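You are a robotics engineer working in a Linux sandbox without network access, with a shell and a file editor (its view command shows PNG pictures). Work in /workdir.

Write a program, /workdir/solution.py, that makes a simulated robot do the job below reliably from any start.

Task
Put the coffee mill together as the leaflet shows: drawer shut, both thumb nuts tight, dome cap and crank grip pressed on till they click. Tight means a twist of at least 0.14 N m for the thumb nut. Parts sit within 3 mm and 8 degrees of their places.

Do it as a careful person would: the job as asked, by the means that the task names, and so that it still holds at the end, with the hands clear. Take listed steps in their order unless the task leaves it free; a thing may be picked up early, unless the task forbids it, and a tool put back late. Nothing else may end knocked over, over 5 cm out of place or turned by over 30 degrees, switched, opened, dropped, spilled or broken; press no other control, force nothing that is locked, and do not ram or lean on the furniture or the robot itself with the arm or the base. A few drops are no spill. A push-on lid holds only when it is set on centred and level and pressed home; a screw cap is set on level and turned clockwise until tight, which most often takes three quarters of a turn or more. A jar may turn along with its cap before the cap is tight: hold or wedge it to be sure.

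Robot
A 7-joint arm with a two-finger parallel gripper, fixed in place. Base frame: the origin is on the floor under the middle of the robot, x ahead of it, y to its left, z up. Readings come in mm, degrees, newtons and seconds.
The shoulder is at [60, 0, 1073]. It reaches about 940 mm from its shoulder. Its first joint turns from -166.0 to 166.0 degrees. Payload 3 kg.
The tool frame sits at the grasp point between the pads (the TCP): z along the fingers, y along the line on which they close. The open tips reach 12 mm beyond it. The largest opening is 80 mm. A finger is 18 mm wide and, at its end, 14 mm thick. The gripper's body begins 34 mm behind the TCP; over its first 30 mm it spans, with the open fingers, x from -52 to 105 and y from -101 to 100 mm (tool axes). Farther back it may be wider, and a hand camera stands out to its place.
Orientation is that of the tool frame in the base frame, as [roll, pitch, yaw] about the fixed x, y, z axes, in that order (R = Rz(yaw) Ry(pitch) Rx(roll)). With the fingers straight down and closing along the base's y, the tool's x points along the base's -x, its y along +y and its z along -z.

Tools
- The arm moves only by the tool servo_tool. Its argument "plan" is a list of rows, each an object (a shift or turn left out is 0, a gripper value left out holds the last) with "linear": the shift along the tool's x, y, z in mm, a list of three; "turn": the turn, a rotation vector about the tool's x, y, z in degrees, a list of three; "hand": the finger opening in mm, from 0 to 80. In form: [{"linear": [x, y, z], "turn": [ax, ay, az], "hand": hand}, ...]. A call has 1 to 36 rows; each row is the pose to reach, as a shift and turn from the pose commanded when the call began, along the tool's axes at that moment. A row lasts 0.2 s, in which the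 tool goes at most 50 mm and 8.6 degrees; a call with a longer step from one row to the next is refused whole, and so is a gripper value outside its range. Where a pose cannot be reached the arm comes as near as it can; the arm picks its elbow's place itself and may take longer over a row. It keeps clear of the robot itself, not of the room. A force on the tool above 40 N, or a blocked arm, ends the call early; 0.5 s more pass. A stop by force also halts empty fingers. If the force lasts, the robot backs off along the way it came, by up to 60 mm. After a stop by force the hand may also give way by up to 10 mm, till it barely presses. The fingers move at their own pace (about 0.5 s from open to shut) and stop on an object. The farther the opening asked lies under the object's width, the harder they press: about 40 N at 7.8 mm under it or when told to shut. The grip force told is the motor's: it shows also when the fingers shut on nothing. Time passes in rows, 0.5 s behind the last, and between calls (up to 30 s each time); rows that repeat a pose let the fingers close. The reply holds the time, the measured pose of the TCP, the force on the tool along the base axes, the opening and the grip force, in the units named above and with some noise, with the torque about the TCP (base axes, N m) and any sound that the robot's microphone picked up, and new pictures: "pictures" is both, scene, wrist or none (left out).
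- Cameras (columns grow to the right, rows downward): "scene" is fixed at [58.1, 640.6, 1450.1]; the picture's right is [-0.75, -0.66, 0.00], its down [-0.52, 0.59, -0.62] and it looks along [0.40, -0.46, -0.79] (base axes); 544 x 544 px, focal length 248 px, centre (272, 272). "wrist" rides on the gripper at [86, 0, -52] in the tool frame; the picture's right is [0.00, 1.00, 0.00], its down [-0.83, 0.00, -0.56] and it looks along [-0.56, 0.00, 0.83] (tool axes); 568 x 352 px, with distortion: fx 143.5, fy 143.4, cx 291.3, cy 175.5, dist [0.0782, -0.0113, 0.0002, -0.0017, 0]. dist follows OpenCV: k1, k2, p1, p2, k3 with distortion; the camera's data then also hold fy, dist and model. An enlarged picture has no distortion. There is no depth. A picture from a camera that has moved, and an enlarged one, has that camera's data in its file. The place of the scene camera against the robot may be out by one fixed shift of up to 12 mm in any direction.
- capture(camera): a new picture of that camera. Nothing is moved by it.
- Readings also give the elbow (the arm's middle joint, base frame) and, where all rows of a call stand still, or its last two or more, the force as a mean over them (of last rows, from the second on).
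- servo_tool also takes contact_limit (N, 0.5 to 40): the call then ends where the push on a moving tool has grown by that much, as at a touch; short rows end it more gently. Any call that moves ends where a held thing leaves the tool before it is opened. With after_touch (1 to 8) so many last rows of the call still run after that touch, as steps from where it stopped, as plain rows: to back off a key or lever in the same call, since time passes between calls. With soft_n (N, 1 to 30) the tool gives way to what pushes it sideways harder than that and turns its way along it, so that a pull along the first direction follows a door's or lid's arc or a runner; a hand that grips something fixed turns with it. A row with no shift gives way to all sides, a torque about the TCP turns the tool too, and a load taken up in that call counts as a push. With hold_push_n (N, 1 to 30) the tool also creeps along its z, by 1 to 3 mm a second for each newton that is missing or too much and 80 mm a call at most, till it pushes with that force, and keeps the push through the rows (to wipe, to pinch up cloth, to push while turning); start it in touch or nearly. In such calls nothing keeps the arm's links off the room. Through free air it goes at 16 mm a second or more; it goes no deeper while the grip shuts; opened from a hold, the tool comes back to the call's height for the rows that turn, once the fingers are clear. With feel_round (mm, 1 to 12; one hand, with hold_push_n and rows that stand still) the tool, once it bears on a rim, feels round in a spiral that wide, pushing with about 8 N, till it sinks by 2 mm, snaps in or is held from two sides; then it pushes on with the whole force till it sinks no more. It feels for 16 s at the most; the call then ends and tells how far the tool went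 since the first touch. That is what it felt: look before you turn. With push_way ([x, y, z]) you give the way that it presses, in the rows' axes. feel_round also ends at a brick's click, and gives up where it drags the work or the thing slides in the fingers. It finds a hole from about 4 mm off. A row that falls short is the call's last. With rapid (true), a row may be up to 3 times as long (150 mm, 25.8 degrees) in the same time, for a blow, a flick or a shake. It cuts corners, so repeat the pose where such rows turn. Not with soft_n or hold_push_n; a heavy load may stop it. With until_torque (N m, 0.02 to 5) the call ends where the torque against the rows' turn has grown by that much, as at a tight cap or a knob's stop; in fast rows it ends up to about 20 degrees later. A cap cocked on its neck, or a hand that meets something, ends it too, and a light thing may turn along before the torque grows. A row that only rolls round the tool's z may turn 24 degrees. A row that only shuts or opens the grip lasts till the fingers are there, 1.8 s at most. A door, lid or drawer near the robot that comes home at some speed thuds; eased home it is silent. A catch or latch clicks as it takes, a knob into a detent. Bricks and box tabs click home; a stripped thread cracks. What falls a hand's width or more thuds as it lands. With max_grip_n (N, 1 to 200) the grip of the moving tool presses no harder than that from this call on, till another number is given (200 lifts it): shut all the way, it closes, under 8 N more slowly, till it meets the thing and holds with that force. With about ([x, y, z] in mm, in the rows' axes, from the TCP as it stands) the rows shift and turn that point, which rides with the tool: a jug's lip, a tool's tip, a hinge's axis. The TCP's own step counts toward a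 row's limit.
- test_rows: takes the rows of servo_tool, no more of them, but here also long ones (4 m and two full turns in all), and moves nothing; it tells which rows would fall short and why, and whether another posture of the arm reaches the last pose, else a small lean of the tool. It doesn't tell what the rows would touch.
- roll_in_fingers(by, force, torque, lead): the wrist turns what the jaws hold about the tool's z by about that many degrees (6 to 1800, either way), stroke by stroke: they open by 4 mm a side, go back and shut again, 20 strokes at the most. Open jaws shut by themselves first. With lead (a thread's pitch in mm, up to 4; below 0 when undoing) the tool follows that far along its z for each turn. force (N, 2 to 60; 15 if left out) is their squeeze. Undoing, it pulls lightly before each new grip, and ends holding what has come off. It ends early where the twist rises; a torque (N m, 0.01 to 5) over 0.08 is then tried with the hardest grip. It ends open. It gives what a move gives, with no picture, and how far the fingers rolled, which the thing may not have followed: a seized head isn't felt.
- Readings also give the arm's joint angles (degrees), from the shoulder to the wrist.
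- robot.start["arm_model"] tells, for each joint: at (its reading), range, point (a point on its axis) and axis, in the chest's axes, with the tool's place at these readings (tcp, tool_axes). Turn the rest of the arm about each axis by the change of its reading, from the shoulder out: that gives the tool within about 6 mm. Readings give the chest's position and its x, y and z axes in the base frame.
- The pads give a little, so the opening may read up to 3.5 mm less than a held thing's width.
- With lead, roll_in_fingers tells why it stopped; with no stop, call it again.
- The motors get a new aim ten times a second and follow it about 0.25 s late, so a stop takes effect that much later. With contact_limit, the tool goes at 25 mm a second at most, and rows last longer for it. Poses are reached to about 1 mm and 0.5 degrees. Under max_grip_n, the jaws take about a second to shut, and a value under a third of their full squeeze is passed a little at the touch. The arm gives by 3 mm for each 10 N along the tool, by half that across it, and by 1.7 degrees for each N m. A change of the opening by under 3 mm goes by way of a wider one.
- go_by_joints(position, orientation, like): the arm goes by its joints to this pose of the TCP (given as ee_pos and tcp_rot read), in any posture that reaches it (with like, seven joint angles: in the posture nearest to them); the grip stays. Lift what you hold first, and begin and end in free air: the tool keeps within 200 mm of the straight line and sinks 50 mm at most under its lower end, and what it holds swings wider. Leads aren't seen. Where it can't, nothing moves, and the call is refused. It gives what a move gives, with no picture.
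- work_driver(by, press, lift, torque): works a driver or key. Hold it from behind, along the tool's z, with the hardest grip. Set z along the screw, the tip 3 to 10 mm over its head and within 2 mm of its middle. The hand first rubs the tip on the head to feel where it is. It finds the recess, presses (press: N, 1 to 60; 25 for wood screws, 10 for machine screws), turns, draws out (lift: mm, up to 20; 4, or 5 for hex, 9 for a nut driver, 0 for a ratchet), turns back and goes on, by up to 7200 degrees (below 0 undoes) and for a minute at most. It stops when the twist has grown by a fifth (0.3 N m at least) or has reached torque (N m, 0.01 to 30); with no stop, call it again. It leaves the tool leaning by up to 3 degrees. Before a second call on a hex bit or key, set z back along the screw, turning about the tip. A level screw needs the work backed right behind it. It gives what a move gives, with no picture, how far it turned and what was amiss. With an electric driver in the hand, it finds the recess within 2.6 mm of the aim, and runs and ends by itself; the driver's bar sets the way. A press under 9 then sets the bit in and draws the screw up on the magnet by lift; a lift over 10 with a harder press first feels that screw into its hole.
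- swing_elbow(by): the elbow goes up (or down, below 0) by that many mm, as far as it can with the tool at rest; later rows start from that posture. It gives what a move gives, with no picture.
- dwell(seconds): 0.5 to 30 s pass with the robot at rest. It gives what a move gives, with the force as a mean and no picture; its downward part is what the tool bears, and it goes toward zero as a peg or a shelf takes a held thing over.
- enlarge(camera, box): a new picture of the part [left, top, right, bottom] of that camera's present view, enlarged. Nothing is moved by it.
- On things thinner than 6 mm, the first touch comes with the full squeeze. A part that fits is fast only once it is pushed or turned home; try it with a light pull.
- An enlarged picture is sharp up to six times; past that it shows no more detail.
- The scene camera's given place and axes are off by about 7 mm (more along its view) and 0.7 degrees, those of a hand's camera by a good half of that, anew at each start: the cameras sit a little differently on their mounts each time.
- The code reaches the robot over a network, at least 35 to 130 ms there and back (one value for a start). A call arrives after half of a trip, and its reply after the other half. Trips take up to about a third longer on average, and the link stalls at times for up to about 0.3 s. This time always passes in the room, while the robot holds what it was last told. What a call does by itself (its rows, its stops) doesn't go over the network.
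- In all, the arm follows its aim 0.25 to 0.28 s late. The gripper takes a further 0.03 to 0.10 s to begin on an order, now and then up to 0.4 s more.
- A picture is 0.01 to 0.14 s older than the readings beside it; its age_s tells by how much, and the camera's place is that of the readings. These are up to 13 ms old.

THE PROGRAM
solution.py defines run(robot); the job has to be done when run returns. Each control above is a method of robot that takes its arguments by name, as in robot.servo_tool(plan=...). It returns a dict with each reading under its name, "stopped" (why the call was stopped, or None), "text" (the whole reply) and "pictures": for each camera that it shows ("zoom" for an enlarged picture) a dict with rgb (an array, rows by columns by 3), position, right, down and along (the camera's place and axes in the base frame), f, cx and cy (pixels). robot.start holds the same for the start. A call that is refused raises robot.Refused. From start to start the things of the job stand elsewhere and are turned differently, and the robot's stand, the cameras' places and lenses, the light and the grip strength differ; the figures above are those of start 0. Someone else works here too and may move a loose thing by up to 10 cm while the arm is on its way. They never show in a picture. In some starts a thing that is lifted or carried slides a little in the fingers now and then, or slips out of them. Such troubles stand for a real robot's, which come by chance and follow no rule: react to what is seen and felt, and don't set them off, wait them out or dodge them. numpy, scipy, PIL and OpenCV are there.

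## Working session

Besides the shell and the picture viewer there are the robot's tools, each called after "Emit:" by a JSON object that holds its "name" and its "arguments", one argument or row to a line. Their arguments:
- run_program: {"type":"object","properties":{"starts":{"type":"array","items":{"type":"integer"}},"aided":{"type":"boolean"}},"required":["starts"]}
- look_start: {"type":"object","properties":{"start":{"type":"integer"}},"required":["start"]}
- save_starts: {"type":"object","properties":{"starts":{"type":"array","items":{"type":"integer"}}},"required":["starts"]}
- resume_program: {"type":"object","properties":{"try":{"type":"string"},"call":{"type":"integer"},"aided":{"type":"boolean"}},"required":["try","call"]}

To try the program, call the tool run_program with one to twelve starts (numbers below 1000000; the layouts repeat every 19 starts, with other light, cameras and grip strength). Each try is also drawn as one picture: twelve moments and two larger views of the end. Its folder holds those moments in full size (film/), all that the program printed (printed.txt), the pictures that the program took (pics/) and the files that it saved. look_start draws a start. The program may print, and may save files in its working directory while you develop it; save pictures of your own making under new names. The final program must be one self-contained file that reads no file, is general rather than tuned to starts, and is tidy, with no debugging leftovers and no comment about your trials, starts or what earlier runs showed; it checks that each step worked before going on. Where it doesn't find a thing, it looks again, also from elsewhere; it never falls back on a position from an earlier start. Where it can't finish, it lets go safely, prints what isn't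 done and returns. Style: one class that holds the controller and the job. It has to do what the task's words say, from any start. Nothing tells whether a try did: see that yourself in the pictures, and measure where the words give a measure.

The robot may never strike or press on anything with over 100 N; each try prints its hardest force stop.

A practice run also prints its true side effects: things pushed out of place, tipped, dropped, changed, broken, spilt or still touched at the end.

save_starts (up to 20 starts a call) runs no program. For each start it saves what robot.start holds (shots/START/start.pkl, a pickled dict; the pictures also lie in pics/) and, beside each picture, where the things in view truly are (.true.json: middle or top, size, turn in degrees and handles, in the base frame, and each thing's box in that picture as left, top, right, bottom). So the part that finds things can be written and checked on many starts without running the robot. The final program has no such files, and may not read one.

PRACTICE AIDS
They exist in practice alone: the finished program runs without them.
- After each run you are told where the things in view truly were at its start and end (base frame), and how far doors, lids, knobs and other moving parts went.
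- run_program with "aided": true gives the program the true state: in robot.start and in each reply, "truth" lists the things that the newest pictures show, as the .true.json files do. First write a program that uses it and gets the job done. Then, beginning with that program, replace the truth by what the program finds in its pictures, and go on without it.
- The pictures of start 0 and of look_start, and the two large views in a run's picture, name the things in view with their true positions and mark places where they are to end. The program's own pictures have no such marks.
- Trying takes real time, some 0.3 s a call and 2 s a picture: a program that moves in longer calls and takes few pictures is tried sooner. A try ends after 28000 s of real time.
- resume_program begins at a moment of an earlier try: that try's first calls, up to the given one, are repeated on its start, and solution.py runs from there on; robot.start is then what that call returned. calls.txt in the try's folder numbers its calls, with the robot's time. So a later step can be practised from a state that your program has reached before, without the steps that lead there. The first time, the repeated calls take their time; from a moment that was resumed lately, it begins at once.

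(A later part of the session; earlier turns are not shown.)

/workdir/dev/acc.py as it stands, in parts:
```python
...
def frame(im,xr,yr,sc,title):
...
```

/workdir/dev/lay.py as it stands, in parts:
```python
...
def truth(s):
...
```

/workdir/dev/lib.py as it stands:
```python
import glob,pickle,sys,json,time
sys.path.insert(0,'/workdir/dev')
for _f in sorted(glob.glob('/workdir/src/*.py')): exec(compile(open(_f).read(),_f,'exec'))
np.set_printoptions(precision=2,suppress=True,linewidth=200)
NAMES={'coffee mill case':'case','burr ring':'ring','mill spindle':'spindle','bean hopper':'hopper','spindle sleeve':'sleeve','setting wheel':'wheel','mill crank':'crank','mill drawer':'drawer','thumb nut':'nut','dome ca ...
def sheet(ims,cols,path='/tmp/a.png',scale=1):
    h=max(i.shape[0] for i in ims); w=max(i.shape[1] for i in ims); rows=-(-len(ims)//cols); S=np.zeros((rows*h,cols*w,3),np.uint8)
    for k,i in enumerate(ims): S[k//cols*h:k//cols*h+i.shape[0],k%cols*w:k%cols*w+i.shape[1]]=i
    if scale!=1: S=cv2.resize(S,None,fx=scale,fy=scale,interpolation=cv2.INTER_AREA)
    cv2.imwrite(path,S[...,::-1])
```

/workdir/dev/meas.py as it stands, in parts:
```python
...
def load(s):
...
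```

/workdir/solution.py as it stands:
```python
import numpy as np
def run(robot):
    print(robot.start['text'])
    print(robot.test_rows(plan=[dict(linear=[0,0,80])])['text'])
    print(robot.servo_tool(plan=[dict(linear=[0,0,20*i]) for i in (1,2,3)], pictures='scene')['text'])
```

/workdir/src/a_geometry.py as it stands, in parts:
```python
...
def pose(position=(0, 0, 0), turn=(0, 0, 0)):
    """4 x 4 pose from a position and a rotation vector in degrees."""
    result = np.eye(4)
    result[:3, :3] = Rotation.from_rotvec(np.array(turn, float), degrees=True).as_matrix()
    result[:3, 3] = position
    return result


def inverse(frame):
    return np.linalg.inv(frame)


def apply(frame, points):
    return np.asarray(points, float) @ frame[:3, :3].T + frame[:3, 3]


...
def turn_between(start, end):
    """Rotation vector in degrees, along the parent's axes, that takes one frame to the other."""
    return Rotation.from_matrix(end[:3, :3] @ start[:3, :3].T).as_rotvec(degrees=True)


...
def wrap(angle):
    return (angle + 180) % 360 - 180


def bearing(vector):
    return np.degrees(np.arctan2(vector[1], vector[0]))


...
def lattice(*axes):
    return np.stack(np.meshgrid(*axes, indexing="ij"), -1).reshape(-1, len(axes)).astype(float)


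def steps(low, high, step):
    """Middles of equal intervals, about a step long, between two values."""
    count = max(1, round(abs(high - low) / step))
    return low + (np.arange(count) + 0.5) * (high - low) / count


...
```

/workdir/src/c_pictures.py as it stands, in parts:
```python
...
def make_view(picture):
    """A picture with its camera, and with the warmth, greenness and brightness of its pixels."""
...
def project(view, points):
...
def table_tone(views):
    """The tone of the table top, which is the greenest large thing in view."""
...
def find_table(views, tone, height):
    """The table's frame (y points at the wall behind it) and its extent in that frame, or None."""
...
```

View /tmp/a.png

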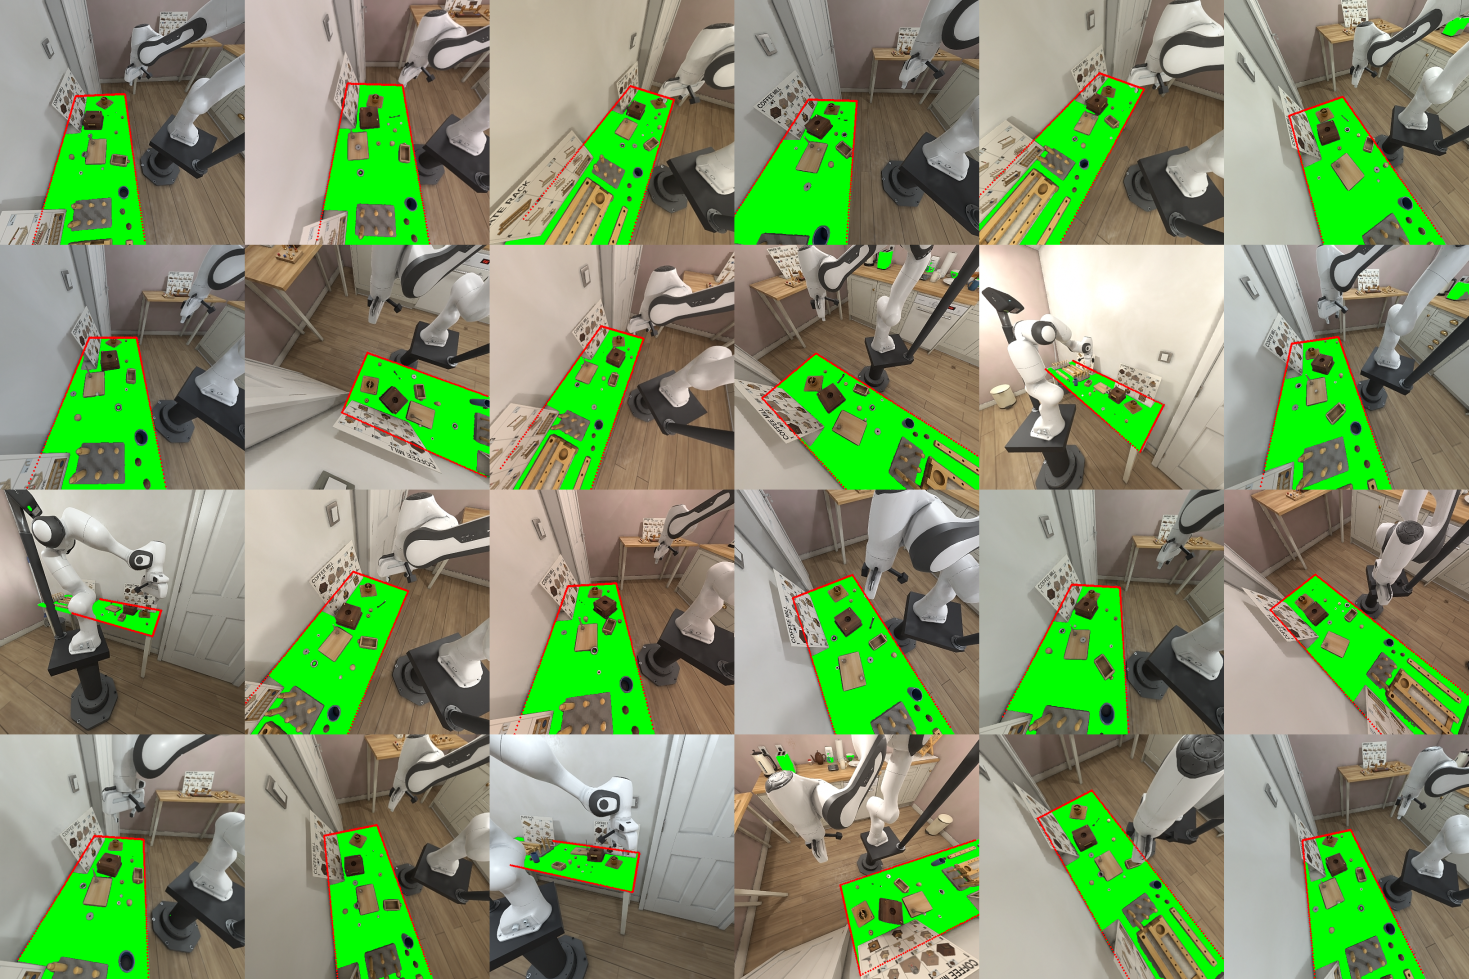

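```bash
cd /workdir && cat > src/g_hand.py <<'E'
# ---------------------------------------------------------------- the hand

DOWN = pose(turn=(0, 180, 0))


def hand_pose(position, heading, lean=0):
    """Fingers down with the camera looking along the heading; a lean tips the fingers that way."""
    return pose(position, (0, 0, heading)) @ pose(turn=(0, -lean, 0)) @ DOWN


def heading_and_swing(tool):
    """Splits a tool's orientation into a heading and the rotation vector of its lean."""
    quaternion = Rotation.from_matrix((tool @ DOWN)[:3, :3]).as_quat()
    heading = wrap(2 * np.degrees(np.arctan2(quaternion[2], quaternion[3])))
    return heading, turn_between(DOWN, pose(turn=(0, 0, -heading)) @ tool)


E
cat > src/m1_motion.py <<'E'
# ---------------------------------------------------------------- the controller and the job

USUAL_TABLE_HEIGHT = 740


class MillBuilder:
    """Finds the parts with the hand camera and fits them in the leaflet's order."""

    def __init__(self, robot):
        self.robot = robot
        self.reading = robot.start
        self.shoulder = np.add(robot.start["chest position"], robot.start["arm_model"]["point"][0])
        self.lens = make_view(robot.capture(camera="wrist")["pictures"]["wrist"])
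        self.reading_bias = np.zeros(3)
        self.mount = inverse(self.tool) @ self.lens.told
        self.mount_error = np.eye(4)
        self.table = None

    # ------------------------------------------------------------ moving

    @property
    def tool(self):
        turn = Rotation.from_euler("xyz", self.reading["tcp_rot"], degrees=True).as_rotvec(degrees=True)
        return pose(self.reading["ee_pos"] + self.reading_bias, turn)

    def act(self, control, **arguments):
        self.reading = getattr(self.robot, control)(**arguments)
        return self.reading

    def rows(self, path):
        origin = inverse(self.tool)
        return [dict(linear=(origin @ tool)[:3, 3].tolist(), turn=turn_between(np.eye(4), origin @ tool).tolist())
                for tool in path]

    def wrist_twist(self, tool):
        """How far the last joint is from the middle of its range."""
        return wrap(heading_and_swing(tool)[0] - bearing(tool[:3, 3] - self.shoulder) - 45)

    def line(self, start, end, step=40, turn_step=7.5):
        """Tool poses on a straight line, turning the way round that the wrist allows."""
        first, last = [np.r_[tool[:3, 3], heading_and_swing(tool)[1][:2],
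                             self.wrist_twist(tool) + bearing(tool[:3, 3] - self.shoulder) + 45]
                       for tool in (start, end)]
        count = int(max(norm((last - first)[:3]) / step, norm((last - first)[3:]) / turn_step)) + 1
        return [pose(row[:3], (0, 0, row[5])) @ pose(turn=(*row[3:5], 0)) @ DOWN
                for row in np.linspace(first, last, count + 1)[1:]]

    def follow(self, path, **options):
        """Runs along tool poses and comes to rest; tells whether nothing stopped the tool."""
        for first in range(0, len(path), 34):
            rows = self.rows(path[first:first + 34])
            if self.act("servo_tool", plan=rows + rows[-1:] * 2, **options)["stopped"]:
                return False
        return True

    # ------------------------------------------------------------ seeing

    def zoom(self, centre, height):
        """An enlarged view of the part of the hand camera's picture round a pixel."""
        half = self.lens.size * np.clip(height / self.lens.size[1], 1 / 6, 1) / 2
        centre = np.clip(centre, half, self.lens.size - half)
        window = np.rint(np.r_[centre - half, centre + half]).astype(int).tolist()
        view = make_view(self.robot.enlarge(camera="wrist", box=window)["pictures"]["zoom"])
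        view.frame = view.told @ self.mount_error
        view.opening = self.reading["opening"]
        self.reading_bias = (view.told @ inverse(self.mount))[:3, 3] - self.reading["ee_pos"]
        return view

    def station(self, along, depth, height, heading, lean):
        """A tool pose over the table, drawn in toward the shoulder where it is out of reach."""
        table = self.table
        along += apply(inverse(table.frame), self.shoulder)[0]
        reach = apply(table.frame, (along, table.low[1] + depth, height)) - self.shoulder
        reach[:2] *= min(1, 740 / norm(reach[:2]))
        return hand_pose(self.shoulder + reach, bearing(table.frame[:3, 1]) + heading, lean)

E
cat > dev/build.py <<'E'
import glob,sys
def source(): return ''.join(open(f).read() for f in sorted(glob.glob('/workdir/src/*.py')))
if __name__=='__main__':
    s=source()
    for h in sys.argv[1:]: s+='\n\n'+open(f'/workdir/dev/{h}.py').read()
    compile(s,'solution.py','exec'); open('/workdir/solution.py','w').write(s); print(len(s.splitlines()),'lines')
E
sed -i 's|^for _f in sorted.*|import build; open("/tmp/sol.py","w").write(build.source()); exec(compile(build.source(),"/tmp/sol.py","exec"))|' dev/lib.py
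cat > dev/h_survey.py <<'E'
import pickle
def run(robot):
    b=MillBuilder(robot); log=[]; truth={}
    en=robot.enlarge
    class R:
        def __getattr__(s,k): return getattr(robot,k)
        def enlarge(s,**kw):
            r=en(**kw); log.append(dict(pic=r['pictures']['zoom'],rep={k:v for k,v in b.reading.items() if k not in('pictures','truth')},station=st[0]))
            for t in r.get('truth') or []: truth[t['name'],tuple(t.get('centre',()))]=t
            return r
    b.robot=R(); st=[-1]
    v=make_view(robot.start['pictures']['scene']); b.table=find_table([v],table_tone([v]),740)
    S=[(330,170,250,0,0),(240,250,230,90,-10),(110,170,250,-25,0),(30,270,240,-90,-10),(-110,170,250,20,10),(-200,270,230,-90,0),(-260,160,250,0,-10),(-60,260,220,110,0)]
    for i,s in enumerate(S):
        ok=b.follow(b.line(b.tool,b.station(*s))); 
        if not ok or norm(b.tool[:3,3]-b.station(*s)[:3,3])>4: print(i,ok,b.reading['joint angles'],norm(b.tool[:3,3]-b.station(*s)[:3,3]))
        if i==0:
            for w in (16,50):
                b.act('servo_tool',plan=[dict(hand=w)]*3)
                b.lens.frame=b.mount; b.zoom(project(b.lens,np.array([0,0,-3.])),110 if w<20 else 140)
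            b.act('servo_tool',plan=[dict(hand=80)]*3)
        st[0]=i
        for c in lattice(steps(0,568,189),steps(0,234,117)):
            b.lens.frame=b.tool@b.mount
            P=apply(b.table.frame,lattice(steps(-480,b.table.high[0],30),steps(b.table.low[1],b.table.high[1],30),[0]))
            P=P[norm(P-b.lens.frame[:3,3],axis=1)<520]
            if (np.abs(project(b.lens,P)-c)<(95,58)).all(1).sum()>6: b.zoom(c,120)
    print(b.reading['clock'],len(log),b.reading['joint angles'])
    pickle.dump(dict(log=log,truth=list(truth.values()),start=robot.start),open('survey.pkl','wb'))
E
python3 dev/build.py h_survey
```

```text
468 lines
```

Emit:
{"name": "run_program", "arguments": {
  "starts": [0,1,2,3,4,5,6,7,8,9],
  "aided": true
}}

```text
start 0: the program ran to its end; ended at 38 s after 58 calls; force stops 0; side effects: none; picture: runs/011_start0/film.png
truly, at the start (base frame, mm): coffee mill case middle [591.0, 372.0, 787.0], turned -140.0 degrees; burr ring middle [426.0, 588.0, 759.0], turned 63.0 degrees; mill spindle middle [452.0, 500.0, 807.0], turned -47.0 degrees; bean hopper middle [700.0, 155.0, 769.0], turned 4.0 degrees; spindle sleeve middle [358.0, 673.0, 746.0], turned 65.0 degrees; setting wheel middle [521.0, 474.0, 744.0], turned -46.0 degrees; mill crank middle [546.0, 215.0, 750.0], turned -112.0 degrees; mill drawer middle [228.0, 466.0, 758.0], turned -58.0 degrees; thumb nut middle [392.0, 329.0, 749.0], turned -73.0 degrees; thumb nut middle [455.0, 185.0, 749.0], turned -44.0 degrees; dome cap middle [277.0, 573.0, 748.0], turned 17.0 degrees; crank grip middle [474.0, 653.0, 759.0], turned 35.0 degrees
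truly, at the end (base frame, mm): coffee mill case middle [591.0, 372.0, 787.0], turned -140.0 degrees; burr ring middle [426.0, 588.0, 759.0], turned 63.0 degrees; mill spindle middle [452.0, 500.0, 807.0], turned -47.0 degrees; spindle sleeve middle [358.0, 673.0, 746.0], turned 65.0 degrees; setting wheel middle [521.0, 474.0, 744.0], turned -46.0 degrees; mill crank middle [546.0, 215.0, 750.0], turned -112.0 degrees; mill drawer middle [228.0, 466.0, 758.0], turned -58.0 degrees; thumb nut middle [392.0, 329.0, 749.0], turned -73.0 degrees; thumb nut middle [455.0, 185.0, 749.0], turned -44.0 degrees; dome cap middle [277.0, 573.0, 748.0], turned 17.0 degrees; crank grip middle [474.0, 653.0, 759.0], turned 35.0 degrees; parts block middle [392.0, 519.0, 747.0], turned -47.0 degrees; leaflet middle [785.0, 397.0, 888.0], turned -44.0 degrees; rack post middle [223.0, 767.0, 813.0], turned -45.0 degrees; cup peg middle [180.0, 725.0, 787.0], turned -45.0 degrees; cup peg middle [138.0, 682.0, 787.0], turned -45.0 degrees
truly, parts that move: light switch rocker turns from -7 (shut) to 7 (open) degrees: 7 at the start, 7 to 7 on the way, 7 at the end
37.4 46 [18.7, 23.3, 34.5, 108.9, -16.3, 52.5, -93.7]

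start 1: the program ran to its end; ended at 39 s after 60 calls; force stops 0; side effects: none; picture: runs/011_start1/film.png
truly, at the start (base frame, mm): coffee mill case middle [540.0, 352.0, 787.0], turned -39.0 degrees; burr ring middle [322.0, 628.0, 750.0], turned -69.0 degrees; mill spindle middle [515.0, 523.0, 807.0], turned -39.0 degrees; bean hopper middle [638.0, 194.0, 769.0], turned 125.0 degrees; spindle sleeve middle [369.0, 210.0, 746.0], turned 156.0 degrees; setting wheel middle [440.0, 543.0, 758.0], turned -60.0 degrees; mill crank middle [436.0, 197.0, 750.0], turned -120.0 degrees; mill drawer middle [226.0, 360.0, 758.0], turned 37.0 degrees; thumb nut middle [360.0, 286.0, 749.0], turned 33.0 degrees; thumb nut middle [372.0, 433.0, 749.0], turned -163.0 degrees; dome cap middle [424.0, 279.0, 748.0], turned 30.0 degrees; crank grip middle [312.0, 375.0, 759.0], turned 22.0 degrees; leaflet middle [748.0, 359.0, 888.0], turned -45.0 degrees
truly, at the end (base frame, mm): coffee mill case middle [540.0, 352.0, 787.0], turned -39.0 degrees; burr ring middle [322.0, 628.0, 750.0], turned -69.0 degrees; mill spindle middle [515.0, 523.0, 807.0], turned -39.0 degrees; spindle sleeve middle [369.0, 210.0, 746.0], turned 156.0 degrees; setting wheel middle [440.0, 543.0, 758.0], turned -60.0 degrees; mill crank middle [436.0, 197.0, 750.0], turned -120.0 degrees; mill drawer middle [226.0, 360.0, 758.0], turned 37.0 degrees; thumb nut middle [360.0, 286.0, 749.0], turned 33.0 degrees; thumb nut middle [372.0, 433.0, 749.0], turned -163.0 degrees; dome cap middle [424.0, 279.0, 748.0], turned 30.0 degrees; crank grip middle [312.0, 375.0, 759.0], turned 22.0 degrees; parts block middle [453.0, 534.0, 747.0], turned -39.0 degrees;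 leaflet middle [748.0, 359.0, 888.0], turned -45.0 degrees; spoon pot middle [64.0, 552.0, 782.0], turned -45.0 degrees; rack post middle [187.0, 732.0, 813.0], turned -45.0 degrees; cup peg middle [145.0, 689.0, 787.0], turned -45.0 degrees
truly, parts that move: light switch rocker turns from -7 (shut) to 7 (open) degrees: 7 at the start, 7 to 7 on the way, 7 at the end
38.4 48 [22.7, 8.7, 27.6, 126.4, -5.4, 45.9, -99.9]

start 2: the program ran to its end; ended at 38 s after 62 calls; force stops 0; side effects: none; picture: runs/011_start2/film.png
truly, at the start (base frame, mm): coffee mill case middle [616.0, 277.0, 787.0], turned -45.0 degrees; burr ring middle [336.0, 501.0, 750.0], turned 106.0 degrees; mill spindle middle [529.0, 399.0, 807.0], turned -47.0 degrees; bean hopper middle [669.0, 9.0, 769.0], turned -2.0 degrees; spindle sleeve middle [377.0, 318.0, 746.0], turned -50.0 degrees; setting wheel middle [312.0, 412.0, 744.0], turned -175.0 degrees; mill crank middle [477.0, 218.0, 750.0], turned 134.0 degrees; mill drawer middle [288.0, 301.0, 758.0], turned -160.0 degrees; thumb nut middle [538.0, 79.0, 749.0], turned 131.0 degrees; thumb nut middle [505.0, 134.0, 749.0], turned -139.0 degrees; dome cap middle [380.0, 238.0, 748.0], turned 36.0 degrees; crank grip middle [404.0, 162.0, 759.0], turned 102.0 degrees; parts block middle [469.0, 419.0, 747.0], turned -47.0 degrees
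truly, at the end (base frame, mm): coffee mill case middle [616.0, 277.0, 787.0], turned -45.0 degrees; burr ring middle [336.0, 501.0, 750.0], turned 106.0 degrees; mill spindle middle [529.0, 399.0, 807.0], turned -47.0 degrees; spindle sleeve middle [377.0, 318.0, 746.0], turned -50.0 degrees; setting wheel middle [312.0, 412.0, 744.0], turned -175.0 degrees; mill crank middle [477.0, 218.0, 750.0], turned 134.0 degrees; mill drawer middle [288.0, 301.0, 758.0], turned -160.0 degrees; dome cap middle [380.0, 238.0, 748.0], turned 36.0 degrees; crank grip middle [404.0, 162.0, 759.0], turned 102.0 degrees; parts block middle [469.0, 419.0, 747.0], turned -47.0 degrees; rack post middle [258.0, 661.0, 813.0], turned -45.0 degrees; cup peg middle [216.0, 619.0, 787.0], turned -45.0 degrees; cup peg middle [173.0, 576.0, 787.0], turned -45.0 degrees; spoon pot middle [134.0, 481.0, 782.0], turned -45.0 degrees; rack post middle [216.0, 704.0, 813.0], turned -45.0 degrees; peg block middle [194.0, 640.0, 750.0], turned -45.0 degrees
truly, parts that move: light switch rocker turns from -7 (shut) to 7 (open) degrees: 7 at the start, 7 to 7 on the way, 7 at the end
37.2 50 [34.2, 13.9, 18.4, 118.6, -5.8, 48.3, -100.2]

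start 3: the program ran to its end; ended at 38 s after 57 calls; force stops 0; side effects: none; picture: runs/011_start3/film.png
truly, at the start (base frame, mm): coffee mill case middle [712.0, 430.0, 787.0], turned 110.0 degrees; burr ring middle [543.0, 332.0, 750.0], turned -82.0 degrees; mill spindle middle [616.0, 538.0, 807.0], turned -51.0 degrees; bean hopper middle [839.0, 244.0, 769.0], turned -139.0 degrees; spindle sleeve middle [678.0, 620.0, 746.0], turned 82.0 degrees; setting wheel middle [433.0, 652.0, 744.0], turned -170.0 degrees; mill crank middle [673.0, 250.0, 750.0], turned 27.0 degrees; mill drawer middle [450.0, 398.0, 758.0], turned -82.0 degrees; thumb nut middle [745.0, 207.0, 749.0], turned 55.0 degrees; thumb nut middle [591.0, 369.0, 749.0], turned 131.0 degrees; dome cap middle [563.0, 515.0, 762.0], turned 75.0 degrees; crank grip middle [435.0, 509.0, 759.0], turned -127.0 degrees
truly, at the end (base frame, mm): coffee mill case middle [712.0, 430.0, 787.0], turned 110.0 degrees; burr ring middle [543.0, 332.0, 750.0], turned -82.0 degrees; mill spindle middle [616.0, 538.0, 807.0], turned -51.0 degrees; bean hopper middle [839.0, 244.0, 769.0], turned -139.0 degrees; spindle sleeve middle [678.0, 620.0, 746.0], turned 82.0 degrees; setting wheel middle [433.0, 652.0, 744.0], turned -170.0 degrees; mill crank middle [673.0, 250.0, 750.0], turned 27.0 degrees; mill drawer middle [450.0, 398.0, 758.0], turned -82.0 degrees; thumb nut middle [591.0, 369.0, 749.0], turned 131.0 degrees; dome cap middle [563.0, 515.0, 762.0], turned 75.0 degrees; crank grip middle [435.0, 509.0, 759.0], turned -127.0 degrees; parts block middle [558.0, 561.0, 747.0], turned -51.0 degrees; rack post middle [364.0, 838.0, 813.0], turned -45.0 degrees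; cup peg middle [322.0, 795.0, 787.0], turned -45.0 degrees; spoon pot middle [240.0, 658.0, 782.0], turned -45.0 degrees; cup peg middle [279.0, 753.0, 787.0], turned -45.0 degrees
truly, parts that move: light switch rocker turns from -7 (shut) to 7 (open) degrees: 7 at the start, 7 to 7 on the way, 7 at the end
37.0 45 [33.0, 43.0, 22.3, 74.6, -16.3, 65.5, -97.4]

start 4: the program ran to its end; ended at 41 s after 60 calls; force stops 0; side effects: none; picture: runs/011_start4/film.png
truly, at the start (base frame, mm): coffee mill case middle [648.0, 374.0, 787.0], turned -48.0 degrees; burr ring middle [395.0, 592.0, 750.0], turned 77.0 degrees; mill spindle middle [571.0, 482.0, 807.0], turned -36.0 degrees; bean hopper middle [794.0, 233.0, 769.0], turned -117.0 degrees; spindle sleeve middle [342.0, 349.0, 746.0], turned -106.0 degrees; setting wheel middle [538.0, 431.0, 758.0], turned -102.0 degrees; mill crank middle [557.0, 156.0, 750.0], turned 105.0 degrees; mill drawer middle [460.0, 302.0, 758.0], turned -61.0 degrees; thumb nut middle [595.0, 258.0, 749.0], turned 30.0 degrees; thumb nut middle [609.0, 93.0, 749.0], turned 12.0 degrees; dome cap middle [517.0, 537.0, 762.0], turned -141.0 degrees; crank grip middle [332.0, 543.0, 759.0], turned -160.0 degrees
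truly, at the end (base frame, mm): coffee mill case middle [648.0, 374.0, 787.0], turned -48.0 degrees; burr ring middle [395.0, 592.0, 750.0], turned 77.0 degrees; mill spindle middle [571.0, 482.0, 807.0], turned -36.0 degrees; bean hopper middle [794.0, 233.0, 769.0], turned -117.0 degrees; spindle sleeve middle [342.0, 349.0, 746.0], turned -106.0 degrees; setting wheel middle [538.0, 431.0, 758.0], turned -102.0 degrees; mill crank middle [557.0, 156.0, 750.0], turned 105.0 degrees; mill drawer middle [460.0, 302.0, 758.0], turned -61.0 degrees; thumb nut middle [595.0, 258.0, 749.0], turned 30.0 degrees; thumb nut middle [609.0, 93.0, 749.0], turned 12.0 degrees; dome cap middle [517.0, 537.0, 762.0], turned -141.0 degrees; crank grip middle [332.0, 543.0, 759.0], turned -160.0 degrees; parts block middle [509.0, 490.0, 747.0], turned -36.0 degrees; rack post middle [329.0, 732.0, 813.0], turned -45.0 degrees; cup peg middle [286.0, 689.0, 787.0], turned -45.0 degrees; cup peg middle [244.0, 647.0, 787.0], turned -45.0 degrees
truly, parts that move: light switch rocker turns from -7 (shut) to 7 (open) degrees: 7 at the start, 7 to 7 on the way, 7 at the end
40.3 48 [29.2, 30.6, 25.1, 95.2, -15.1, 57.7, -96.0]

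start 5: the program ran to its end; ended at 42 s after 60 calls; force stops 0; side effects: none; picture: runs/011_start5/film.png
truly, at the start (base frame, mm): coffee mill case middle [612.0, 333.0, 787.0], turned 39.0 degrees; burr ring middle [493.0, 260.0, 750.0], turned 168.0 degrees; mill spindle middle [471.0, 517.0, 807.0], turned -34.0 degrees; bean hopper middle [715.0, 175.0, 769.0], turned -131.0 degrees; spindle sleeve middle [553.0, 613.0, 746.0], turned 103.0 degrees; setting wheel middle [239.0, 464.0, 744.0], turned -105.0 degrees; mill crank middle [544.0, 160.0, 750.0], turned 152.0 degrees; mill drawer middle [316.0, 316.0, 758.0], turned -4.0 degrees; thumb nut middle [500.0, 410.0, 749.0], turned -163.0 degrees; thumb nut middle [402.0, 275.0, 749.0], turned 104.0 degrees; dome cap middle [222.0, 522.0, 748.0], turned -101.0 degrees; crank grip middle [195.0, 427.0, 759.0], turned 180.0 degrees
truly, at the end (base frame, mm): coffee mill case middle [612.0, 333.0, 787.0], turned 39.0 degrees; burr ring middle [493.0, 260.0, 750.0], turned 168.0 degrees; mill spindle middle [471.0, 517.0, 807.0], turned -34.0 degrees; bean hopper middle [715.0, 175.0, 769.0], turned -131.0 degrees; spindle sleeve middle [553.0, 613.0, 746.0], turned 103.0 degrees; setting wheel middle [239.0, 464.0, 744.0], turned -105.0 degrees; mill drawer middle [316.0, 316.0, 758.0], turned -4.0 degrees; thumb nut middle [500.0, 410.0, 749.0], turned -163.0 degrees; thumb nut middle [402.0, 275.0, 749.0], turned 104.0 degrees; dome cap middle [222.0, 522.0, 748.0], turned -101.0 degrees; crank grip middle [195.0, 427.0, 759.0], turned 180.0 degrees; parts block middle [408.0, 524.0, 747.0], turned -34.0 degrees; leaflet middle [769.0, 399.0, 888.0], turned -46.0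 degrees; rack post middle [223.0, 767.0, 813.0], turned -45.0 degrees; cup peg middle [180.0, 725.0, 787.0], turned -45.0 degrees; cup peg middle [138.0, 682.0, 787.0], turned -45.0 degrees
truly, parts that move: light switch rocker turns from -7 (shut) to 7 (open) degrees: 7 at the start, 7 to 7 on the way, 7 at the end
41.1 48 [15.4, 28.3, 39.4, 103.9, -21.1, 55.5, -91.4]

start 6: the program ran to its end; ended at 39 s after 61 calls; force stops 0; side effects: none; picture: runs/011_start6/film.png
truly, at the start (base frame, mm): coffee mill case middle [657.0, 332.0, 787.0], turned 144.0 degrees; burr ring middle [366.0, 522.0, 750.0], turned -99.0 degrees; mill spindle middle [648.0, 515.0, 807.0], turned -37.0 degrees; bean hopper middle [852.0, 121.0, 769.0], turned 96.0 degrees; spindle sleeve middle [411.0, 411.0, 746.0], turned -164.0 degrees; setting wheel middle [617.0, 655.0, 744.0], turned 100.0 degrees; mill crank middle [659.0, 145.0, 750.0], turned -92.0 degrees; mill drawer middle [460.0, 310.0, 758.0], turned 39.0 degrees; thumb nut middle [777.0, 23.0, 749.0], turned -30.0 degrees; thumb nut middle [577.0, 230.0, 749.0], turned 67.0 degrees; dome cap middle [507.0, 557.0, 762.0], turned 68.0 degrees; crank grip middle [470.0, 698.0, 759.0], turned 42.0 degrees
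truly, at the end (base frame, mm): coffee mill case middle [657.0, 332.0, 787.0], turned 144.0 degrees; burr ring middle [366.0, 522.0, 750.0], turned -99.0 degrees; mill spindle middle [648.0, 515.0, 807.0], turned -37.0 degrees; spindle sleeve middle [411.0, 411.0, 746.0], turned -164.0 degrees; setting wheel middle [617.0, 655.0, 744.0], turned 100.0 degrees; mill crank middle [659.0, 145.0, 750.0], turned -92.0 degrees; mill drawer middle [460.0, 310.0, 758.0], turned 39.0 degrees; thumb nut middle [577.0, 230.0, 749.0], turned 67.0 degrees; dome cap middle [507.0, 557.0, 762.0], turned 68.0 degrees; crank grip middle [470.0, 698.0, 759.0], turned 42.0 degrees; parts block middle [586.0, 524.0, 747.0], turned -37.0 degrees; rack post middle [329.0, 732.0, 813.0], turned -45.0 degrees; cup peg middle [286.0, 689.0, 787.0], turned -45.0 degrees; cup peg middle [244.0, 647.0, 787.0], turned -45.0 degrees; spoon pot middle [205.0, 552.0, 782.0], turned -45.0 degrees; rack post middle [286.0, 774.0, 813.0], turned -45.0 degrees
truly, parts that move: light switch rocker turns from -7 (shut) to 7 (open) degrees: 7 at the start, 7 to 7 on the way, 7 at the end
38.2 49 [19.7, 33.3, 35.7, 95.1, -22.1, 59.0, -92.1]

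start 7: the program ran to its end; ended at 41 s after 59 calls; force stops 0; side effects: none; picture: runs/011_start7/film.png
truly, at the start (base frame, mm): coffee mill case middle [215.0, 618.0, 787.0], turned -117.0 degrees; burr ring middle [-222.0, 638.0, 750.0], turned 91.0 degrees; mill spindle middle [58.0, 675.0, 807.0], turned -2.0 degrees; bean hopper middle [400.0, 579.0, 769.0], turned 99.0 degrees; spindle sleeve middle [-99.0, 762.0, 746.0], turned 138.0 degrees; setting wheel middle [102.0, 403.0, 744.0], turned -138.0 degrees; mill crank middle [227.0, 435.0, 750.0], turned 145.0 degrees; mill drawer middle [42.0, 505.0, 758.0], turned -159.0 degrees; thumb nut middle [380.0, 402.0, 749.0], turned 145.0 degrees; thumb nut middle [385.0, 688.0, 749.0], turned -43.0 degrees; dome cap middle [-8.0, 717.0, 748.0], turned -107.0 degrees; crank grip middle [-89.0, 538.0, 759.0], turned -133.0 degrees
truly, at the end (base frame, mm): coffee mill case middle [215.0, 618.0, 787.0], turned -117.0 degrees; burr ring middle [-222.0, 638.0, 750.0], turned 91.0 degrees; mill spindle middle [58.0, 675.0, 807.0], turned -2.0 degrees; bean hopper middle [400.0, 579.0, 769.0], turned 99.0 degrees; spindle sleeve middle [-99.0, 762.0, 746.0], turned 138.0 degrees; setting wheel middle [102.0, 403.0, 744.0], turned -138.0 degrees; mill crank middle [227.0, 435.0, 750.0], turned 145.0 degrees; mill drawer middle [42.0, 505.0, 758.0], turned -159.0 degrees; thumb nut middle [380.0, 402.0, 749.0], turned 145.0 degrees; thumb nut middle [385.0, 688.0, 749.0], turned -43.0 degrees; dome cap middle [-8.0, 717.0, 748.0], turned -107.0 degrees; crank grip middle [-89.0, 538.0, 759.0], turned -133.0 degrees; parts block middle [2.0, 647.0, 747.0], turned -2.0 degrees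; leaflet middle [275.0, 782.0, 888.0], turned 0.0 degrees; rack post middle [-385.0, 650.0, 813.0], turned 0.0 degrees; cup peg middle [-385.0, 590.0, 787.0], turned 0.0 degrees
truly, parts that move: light switch rocker turns from -7 (shut) to 7 (open) degrees: 7 at the start, 7 to 7 on the way, 7 at the end
40.2 47 [46.7, 28.1, 51.8, 110.0, -26.7, 54.9, -87.2]

start 8: the program ran to its end; ended at 38 s after 59 calls; force stops 0; side effects: none; picture: runs/011_start8/film.png
truly, at the start (base frame, mm): coffee mill case middle [446.0, 292.0, 787.0], turned 129.0 degrees; burr ring middle [340.0, 665.0, 750.0], turned -85.0 degrees; mill spindle middle [478.0, 552.0, 807.0], turned -44.0 degrees; bean hopper middle [632.0, 180.0, 769.0], turned -22.0 degrees; spindle sleeve middle [237.0, 502.0, 746.0], turned -74.0 degrees; setting wheel middle [140.0, 594.0, 744.0], turned 68.0 degrees; mill crank middle [583.0, 344.0, 750.0], turned -53.0 degrees; mill drawer middle [275.0, 385.0, 758.0], turned 49.0 degrees; thumb nut middle [501.0, 136.0, 749.0], turned -126.0 degrees; thumb nut middle [408.0, 153.0, 749.0], turned 93.0 degrees; dome cap middle [497.0, 592.0, 748.0], turned 160.0 degrees; crank grip middle [308.0, 459.0, 759.0], turned -122.0 degrees; leaflet middle [712.0, 394.0, 888.0], turned -45.0 degrees
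truly, at the end (base frame, mm): coffee mill case middle [446.0, 292.0, 787.0], turned 129.0 degrees; burr ring middle [340.0, 665.0, 750.0], turned -85.0 degrees; mill spindle middle [478.0, 552.0, 807.0], turned -44.0 degrees; bean hopper middle [632.0, 180.0, 769.0], turned -22.0 degrees; spindle sleeve middle [237.0, 502.0, 746.0], turned -74.0 degrees; setting wheel middle [140.0, 594.0, 744.0], turned 68.0 degrees; mill crank middle [583.0, 344.0, 750.0], turned -53.0 degrees; mill drawer middle [275.0, 385.0, 758.0], turned 49.0 degrees; thumb nut middle [408.0, 153.0, 749.0], turned 93.0 degrees; dome cap middle [497.0, 592.0, 748.0], turned 160.0 degrees; crank grip middle [308.0, 459.0, 759.0], turned -122.0 degrees; parts block middle [418.0, 569.0, 747.0], turned -44.0 degrees; leaflet middle [712.0, 394.0, 888.0], turned -45.0 degrees; rack post middle [152.0, 767.0, 813.0], turned -45.0 degrees
truly, parts that move: light switch rocker turns from -7 (shut) to 7 (open) degrees: 7 at the start, 7 to 7 on the way, 7 at the end
0 True [17.7, 11.8, -7.5, 116.1, 2.1, 52.3, -36.1] 5.20663613553516
1 True [19.5, 17.3, 5.2, 111.9, -15.3, 48.3, -100.5] 6.372764552020606
37.2 47 [24.2, 14.6, 27.7, 118.8, -9.2, 48.6, -97.6]

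start 9: the program ran to its end; ended at 42 s after 58 calls; force stops 0; side effects: none; picture: runs/011_start9/film.png
truly, at the start (base frame, mm): coffee mill case middle [516.0, 429.0, 787.0], turned -61.0 degrees; burr ring middle [264.0, 534.0, 750.0], turned 137.0 degrees; mill spindle middle [482.0, 606.0, 807.0], turned -35.0 degrees; bean hopper middle [644.0, 290.0, 769.0], turned 81.0 degrees; spindle sleeve middle [186.0, 497.0, 746.0], turned 96.0 degrees; setting wheel middle [264.0, 666.0, 744.0], turned 135.0 degrees; mill crank middle [444.0, 290.0, 750.0], turned 49.0 degrees; mill drawer middle [306.0, 407.0, 758.0], turned -123.0 degrees; thumb nut middle [558.0, 209.0, 749.0], turned -50.0 degrees; thumb nut middle [411.0, 340.0, 749.0], turned 173.0 degrees; dome cap middle [321.0, 592.0, 748.0], turned 82.0 degrees; crank grip middle [347.0, 525.0, 759.0], turned -66.0 degrees
truly, at the end (base frame, mm): coffee mill case middle [516.0, 429.0, 787.0], turned -61.0 degrees; burr ring middle [264.0, 534.0, 750.0], turned 137.0 degrees; mill spindle middle [482.0, 606.0, 807.0], turned -35.0 degrees; spindle sleeve middle [186.0, 497.0, 746.0], turned 96.0 degrees; setting wheel middle [264.0, 666.0, 744.0], turned 135.0 degrees; mill crank middle [444.0, 290.0, 750.0], turned 49.0 degrees; mill drawer middle [306.0, 407.0, 758.0], turned -123.0 degrees; thumb nut middle [411.0, 340.0, 749.0], turned 173.0 degrees; dome cap middle [321.0, 592.0, 748.0], turned 82.0 degrees; crank grip middle [347.0, 525.0, 759.0], turned -66.0 degrees; parts block middle [420.0, 613.0, 747.0], turned -35.0 degrees; leaflet middle [758.0, 482.0, 888.0], turned -45.0 degrees
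40.5 46 [17.8, 31.8, 37.6, 98.2, -22.0, 57.9, -91.8]
```

```bash
cd /workdir && cat >> dev/lib.py <<'E'
def toolof(r): return pose(r['ee_pos'],Rotation.from_euler('xyz',r['tcp_rot'],degrees=True).as_rotvec(degrees=True))
def survey(s):
    D=pickle.load(open(sorted(glob.glob(f'/workdir/runs/*_start{s}/survey.pkl'))[-1],'rb')); V=[]
    for e in D['log']:
        v=make_view(e['pic']); v.rep=e['rep']; v.station=e['station']; v.opening=v.rep['opening']; V.append(v)
    return V,D['truth'],D['start']
E
cat > /tmp/t.py <<'E'
import sys; sys.path.insert(0,'/workdir/dev')
from lib import *
for s in (0,3,7,8,9):
    V,T,st=survey(s); last={v.station:v for v in V}
    print(s,'mount',[(inverse(toolof(v.rep))@v.told)[:3,3].round(1).tolist() for v in last.values()])
    print('   spread within station',[np.ptp([v.told[:3,3] for v in V if v.station==k],axis=0).max().round(1) for k in last])
V,T,st=survey(8)
sheet([v.rgb[::-1,::-1] for v in V[:20]],5,scale=.55)
E
python3 /tmp/t.py
```

```text
0 mount [[86.3, 0.4, -52.5], [86.3, 0.4, -52.5], [86.2, -0.1, -53.0], [86.5, 0.3, -52.5], [86.8, -0.0, -52.6], [86.1, 0.4, -52.6], [86.8, -0.2, -52.8], [86.1, 0.3, -52.8], [86.2, -0.4, -52.6]]
   spread within station [np.float64(0.0), np.float64(0.0), np.float64(0.1), np.float64(0.1), np.float64(0.1), np.float64(0.1), np.float64(0.1), np.float64(0.0), np.float64(0.1)]
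3 mount [[86.0, 0.3, -53.0], [86.0, 0.3, -53.0], [86.4, -0.6, -52.9], [85.9, 0.6, -52.5], [86.7, 0.5, -53.0], [85.4, -0.1, -52.5], [86.7, 0.6, -52.8], [85.8, 0.2, -53.2], [86.5, -0.8, -53.1]]
   spread within station [np.float64(0.0), np.float64(0.0), np.float64(0.0), np.float64(0.0), np.float64(0.0), np.float64(0.0), np.float64(0.1), np.float64(0.1), np.float64(0.1)]
7 mount [[86.9, 0.2, -53.0], [86.9, 0.2, -53.0], [86.6, 0.6, -53.0], [86.8, -0.4, -52.7], [86.7, -0.8, -52.7], [86.5, 0.7, -52.7], [86.8, -0.5, -52.8], [86.9, 0.2, -52.7], [86.0, 0.4, -52.6]]
   spread within station [np.float64(0.0), np.float64(0.0), np.float64(0.1), np.float64(0.1), np.float64(0.1), np.float64(0.1), np.float64(0.1), np.float64(0.1), np.float64(0.1)]
8 mount [[87.0, 0.3, -53.2], [87.0, 0.3, -53.2], [86.0, 1.0, -52.7], [87.1, -0.0, -52.8], [87.0, -0.7, -52.7], [86.5, 0.4, -52.7], [86.7, -0.5, -53.0], [86.9, 0.7, -52.7], [85.9, 0.1, -52.9]]
   spread within station [np.float64(0.0), np.float64(0.0), np.float64(0.1), np.float64(0.1), np.float64(0.1), np.float64(0.1), np.float64(0.0), np.float64(0.1), np.float64(0.0)]
9 mount [[86.6, 0.3, -52.5], [86.6, 0.3, -52.5], [86.2, 0.5, -52.7], [86.9, -0.1, -52.5], [87.0, -0.2, -52.5], [86.3, 0.4, -52.3], [86.9, -0.1, -52.7], [86.6, 0.4, -52.6], [85.8, 0.3, -52.7]]
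   spread within station [np.float64(0.0), np.float64(0.0), np.float64(0.1), np.float64(0.1), np.float64(0.0), np.float64(0.1), np.float64(0.1), np.float64(0.1), np.float64(0.1)]
```

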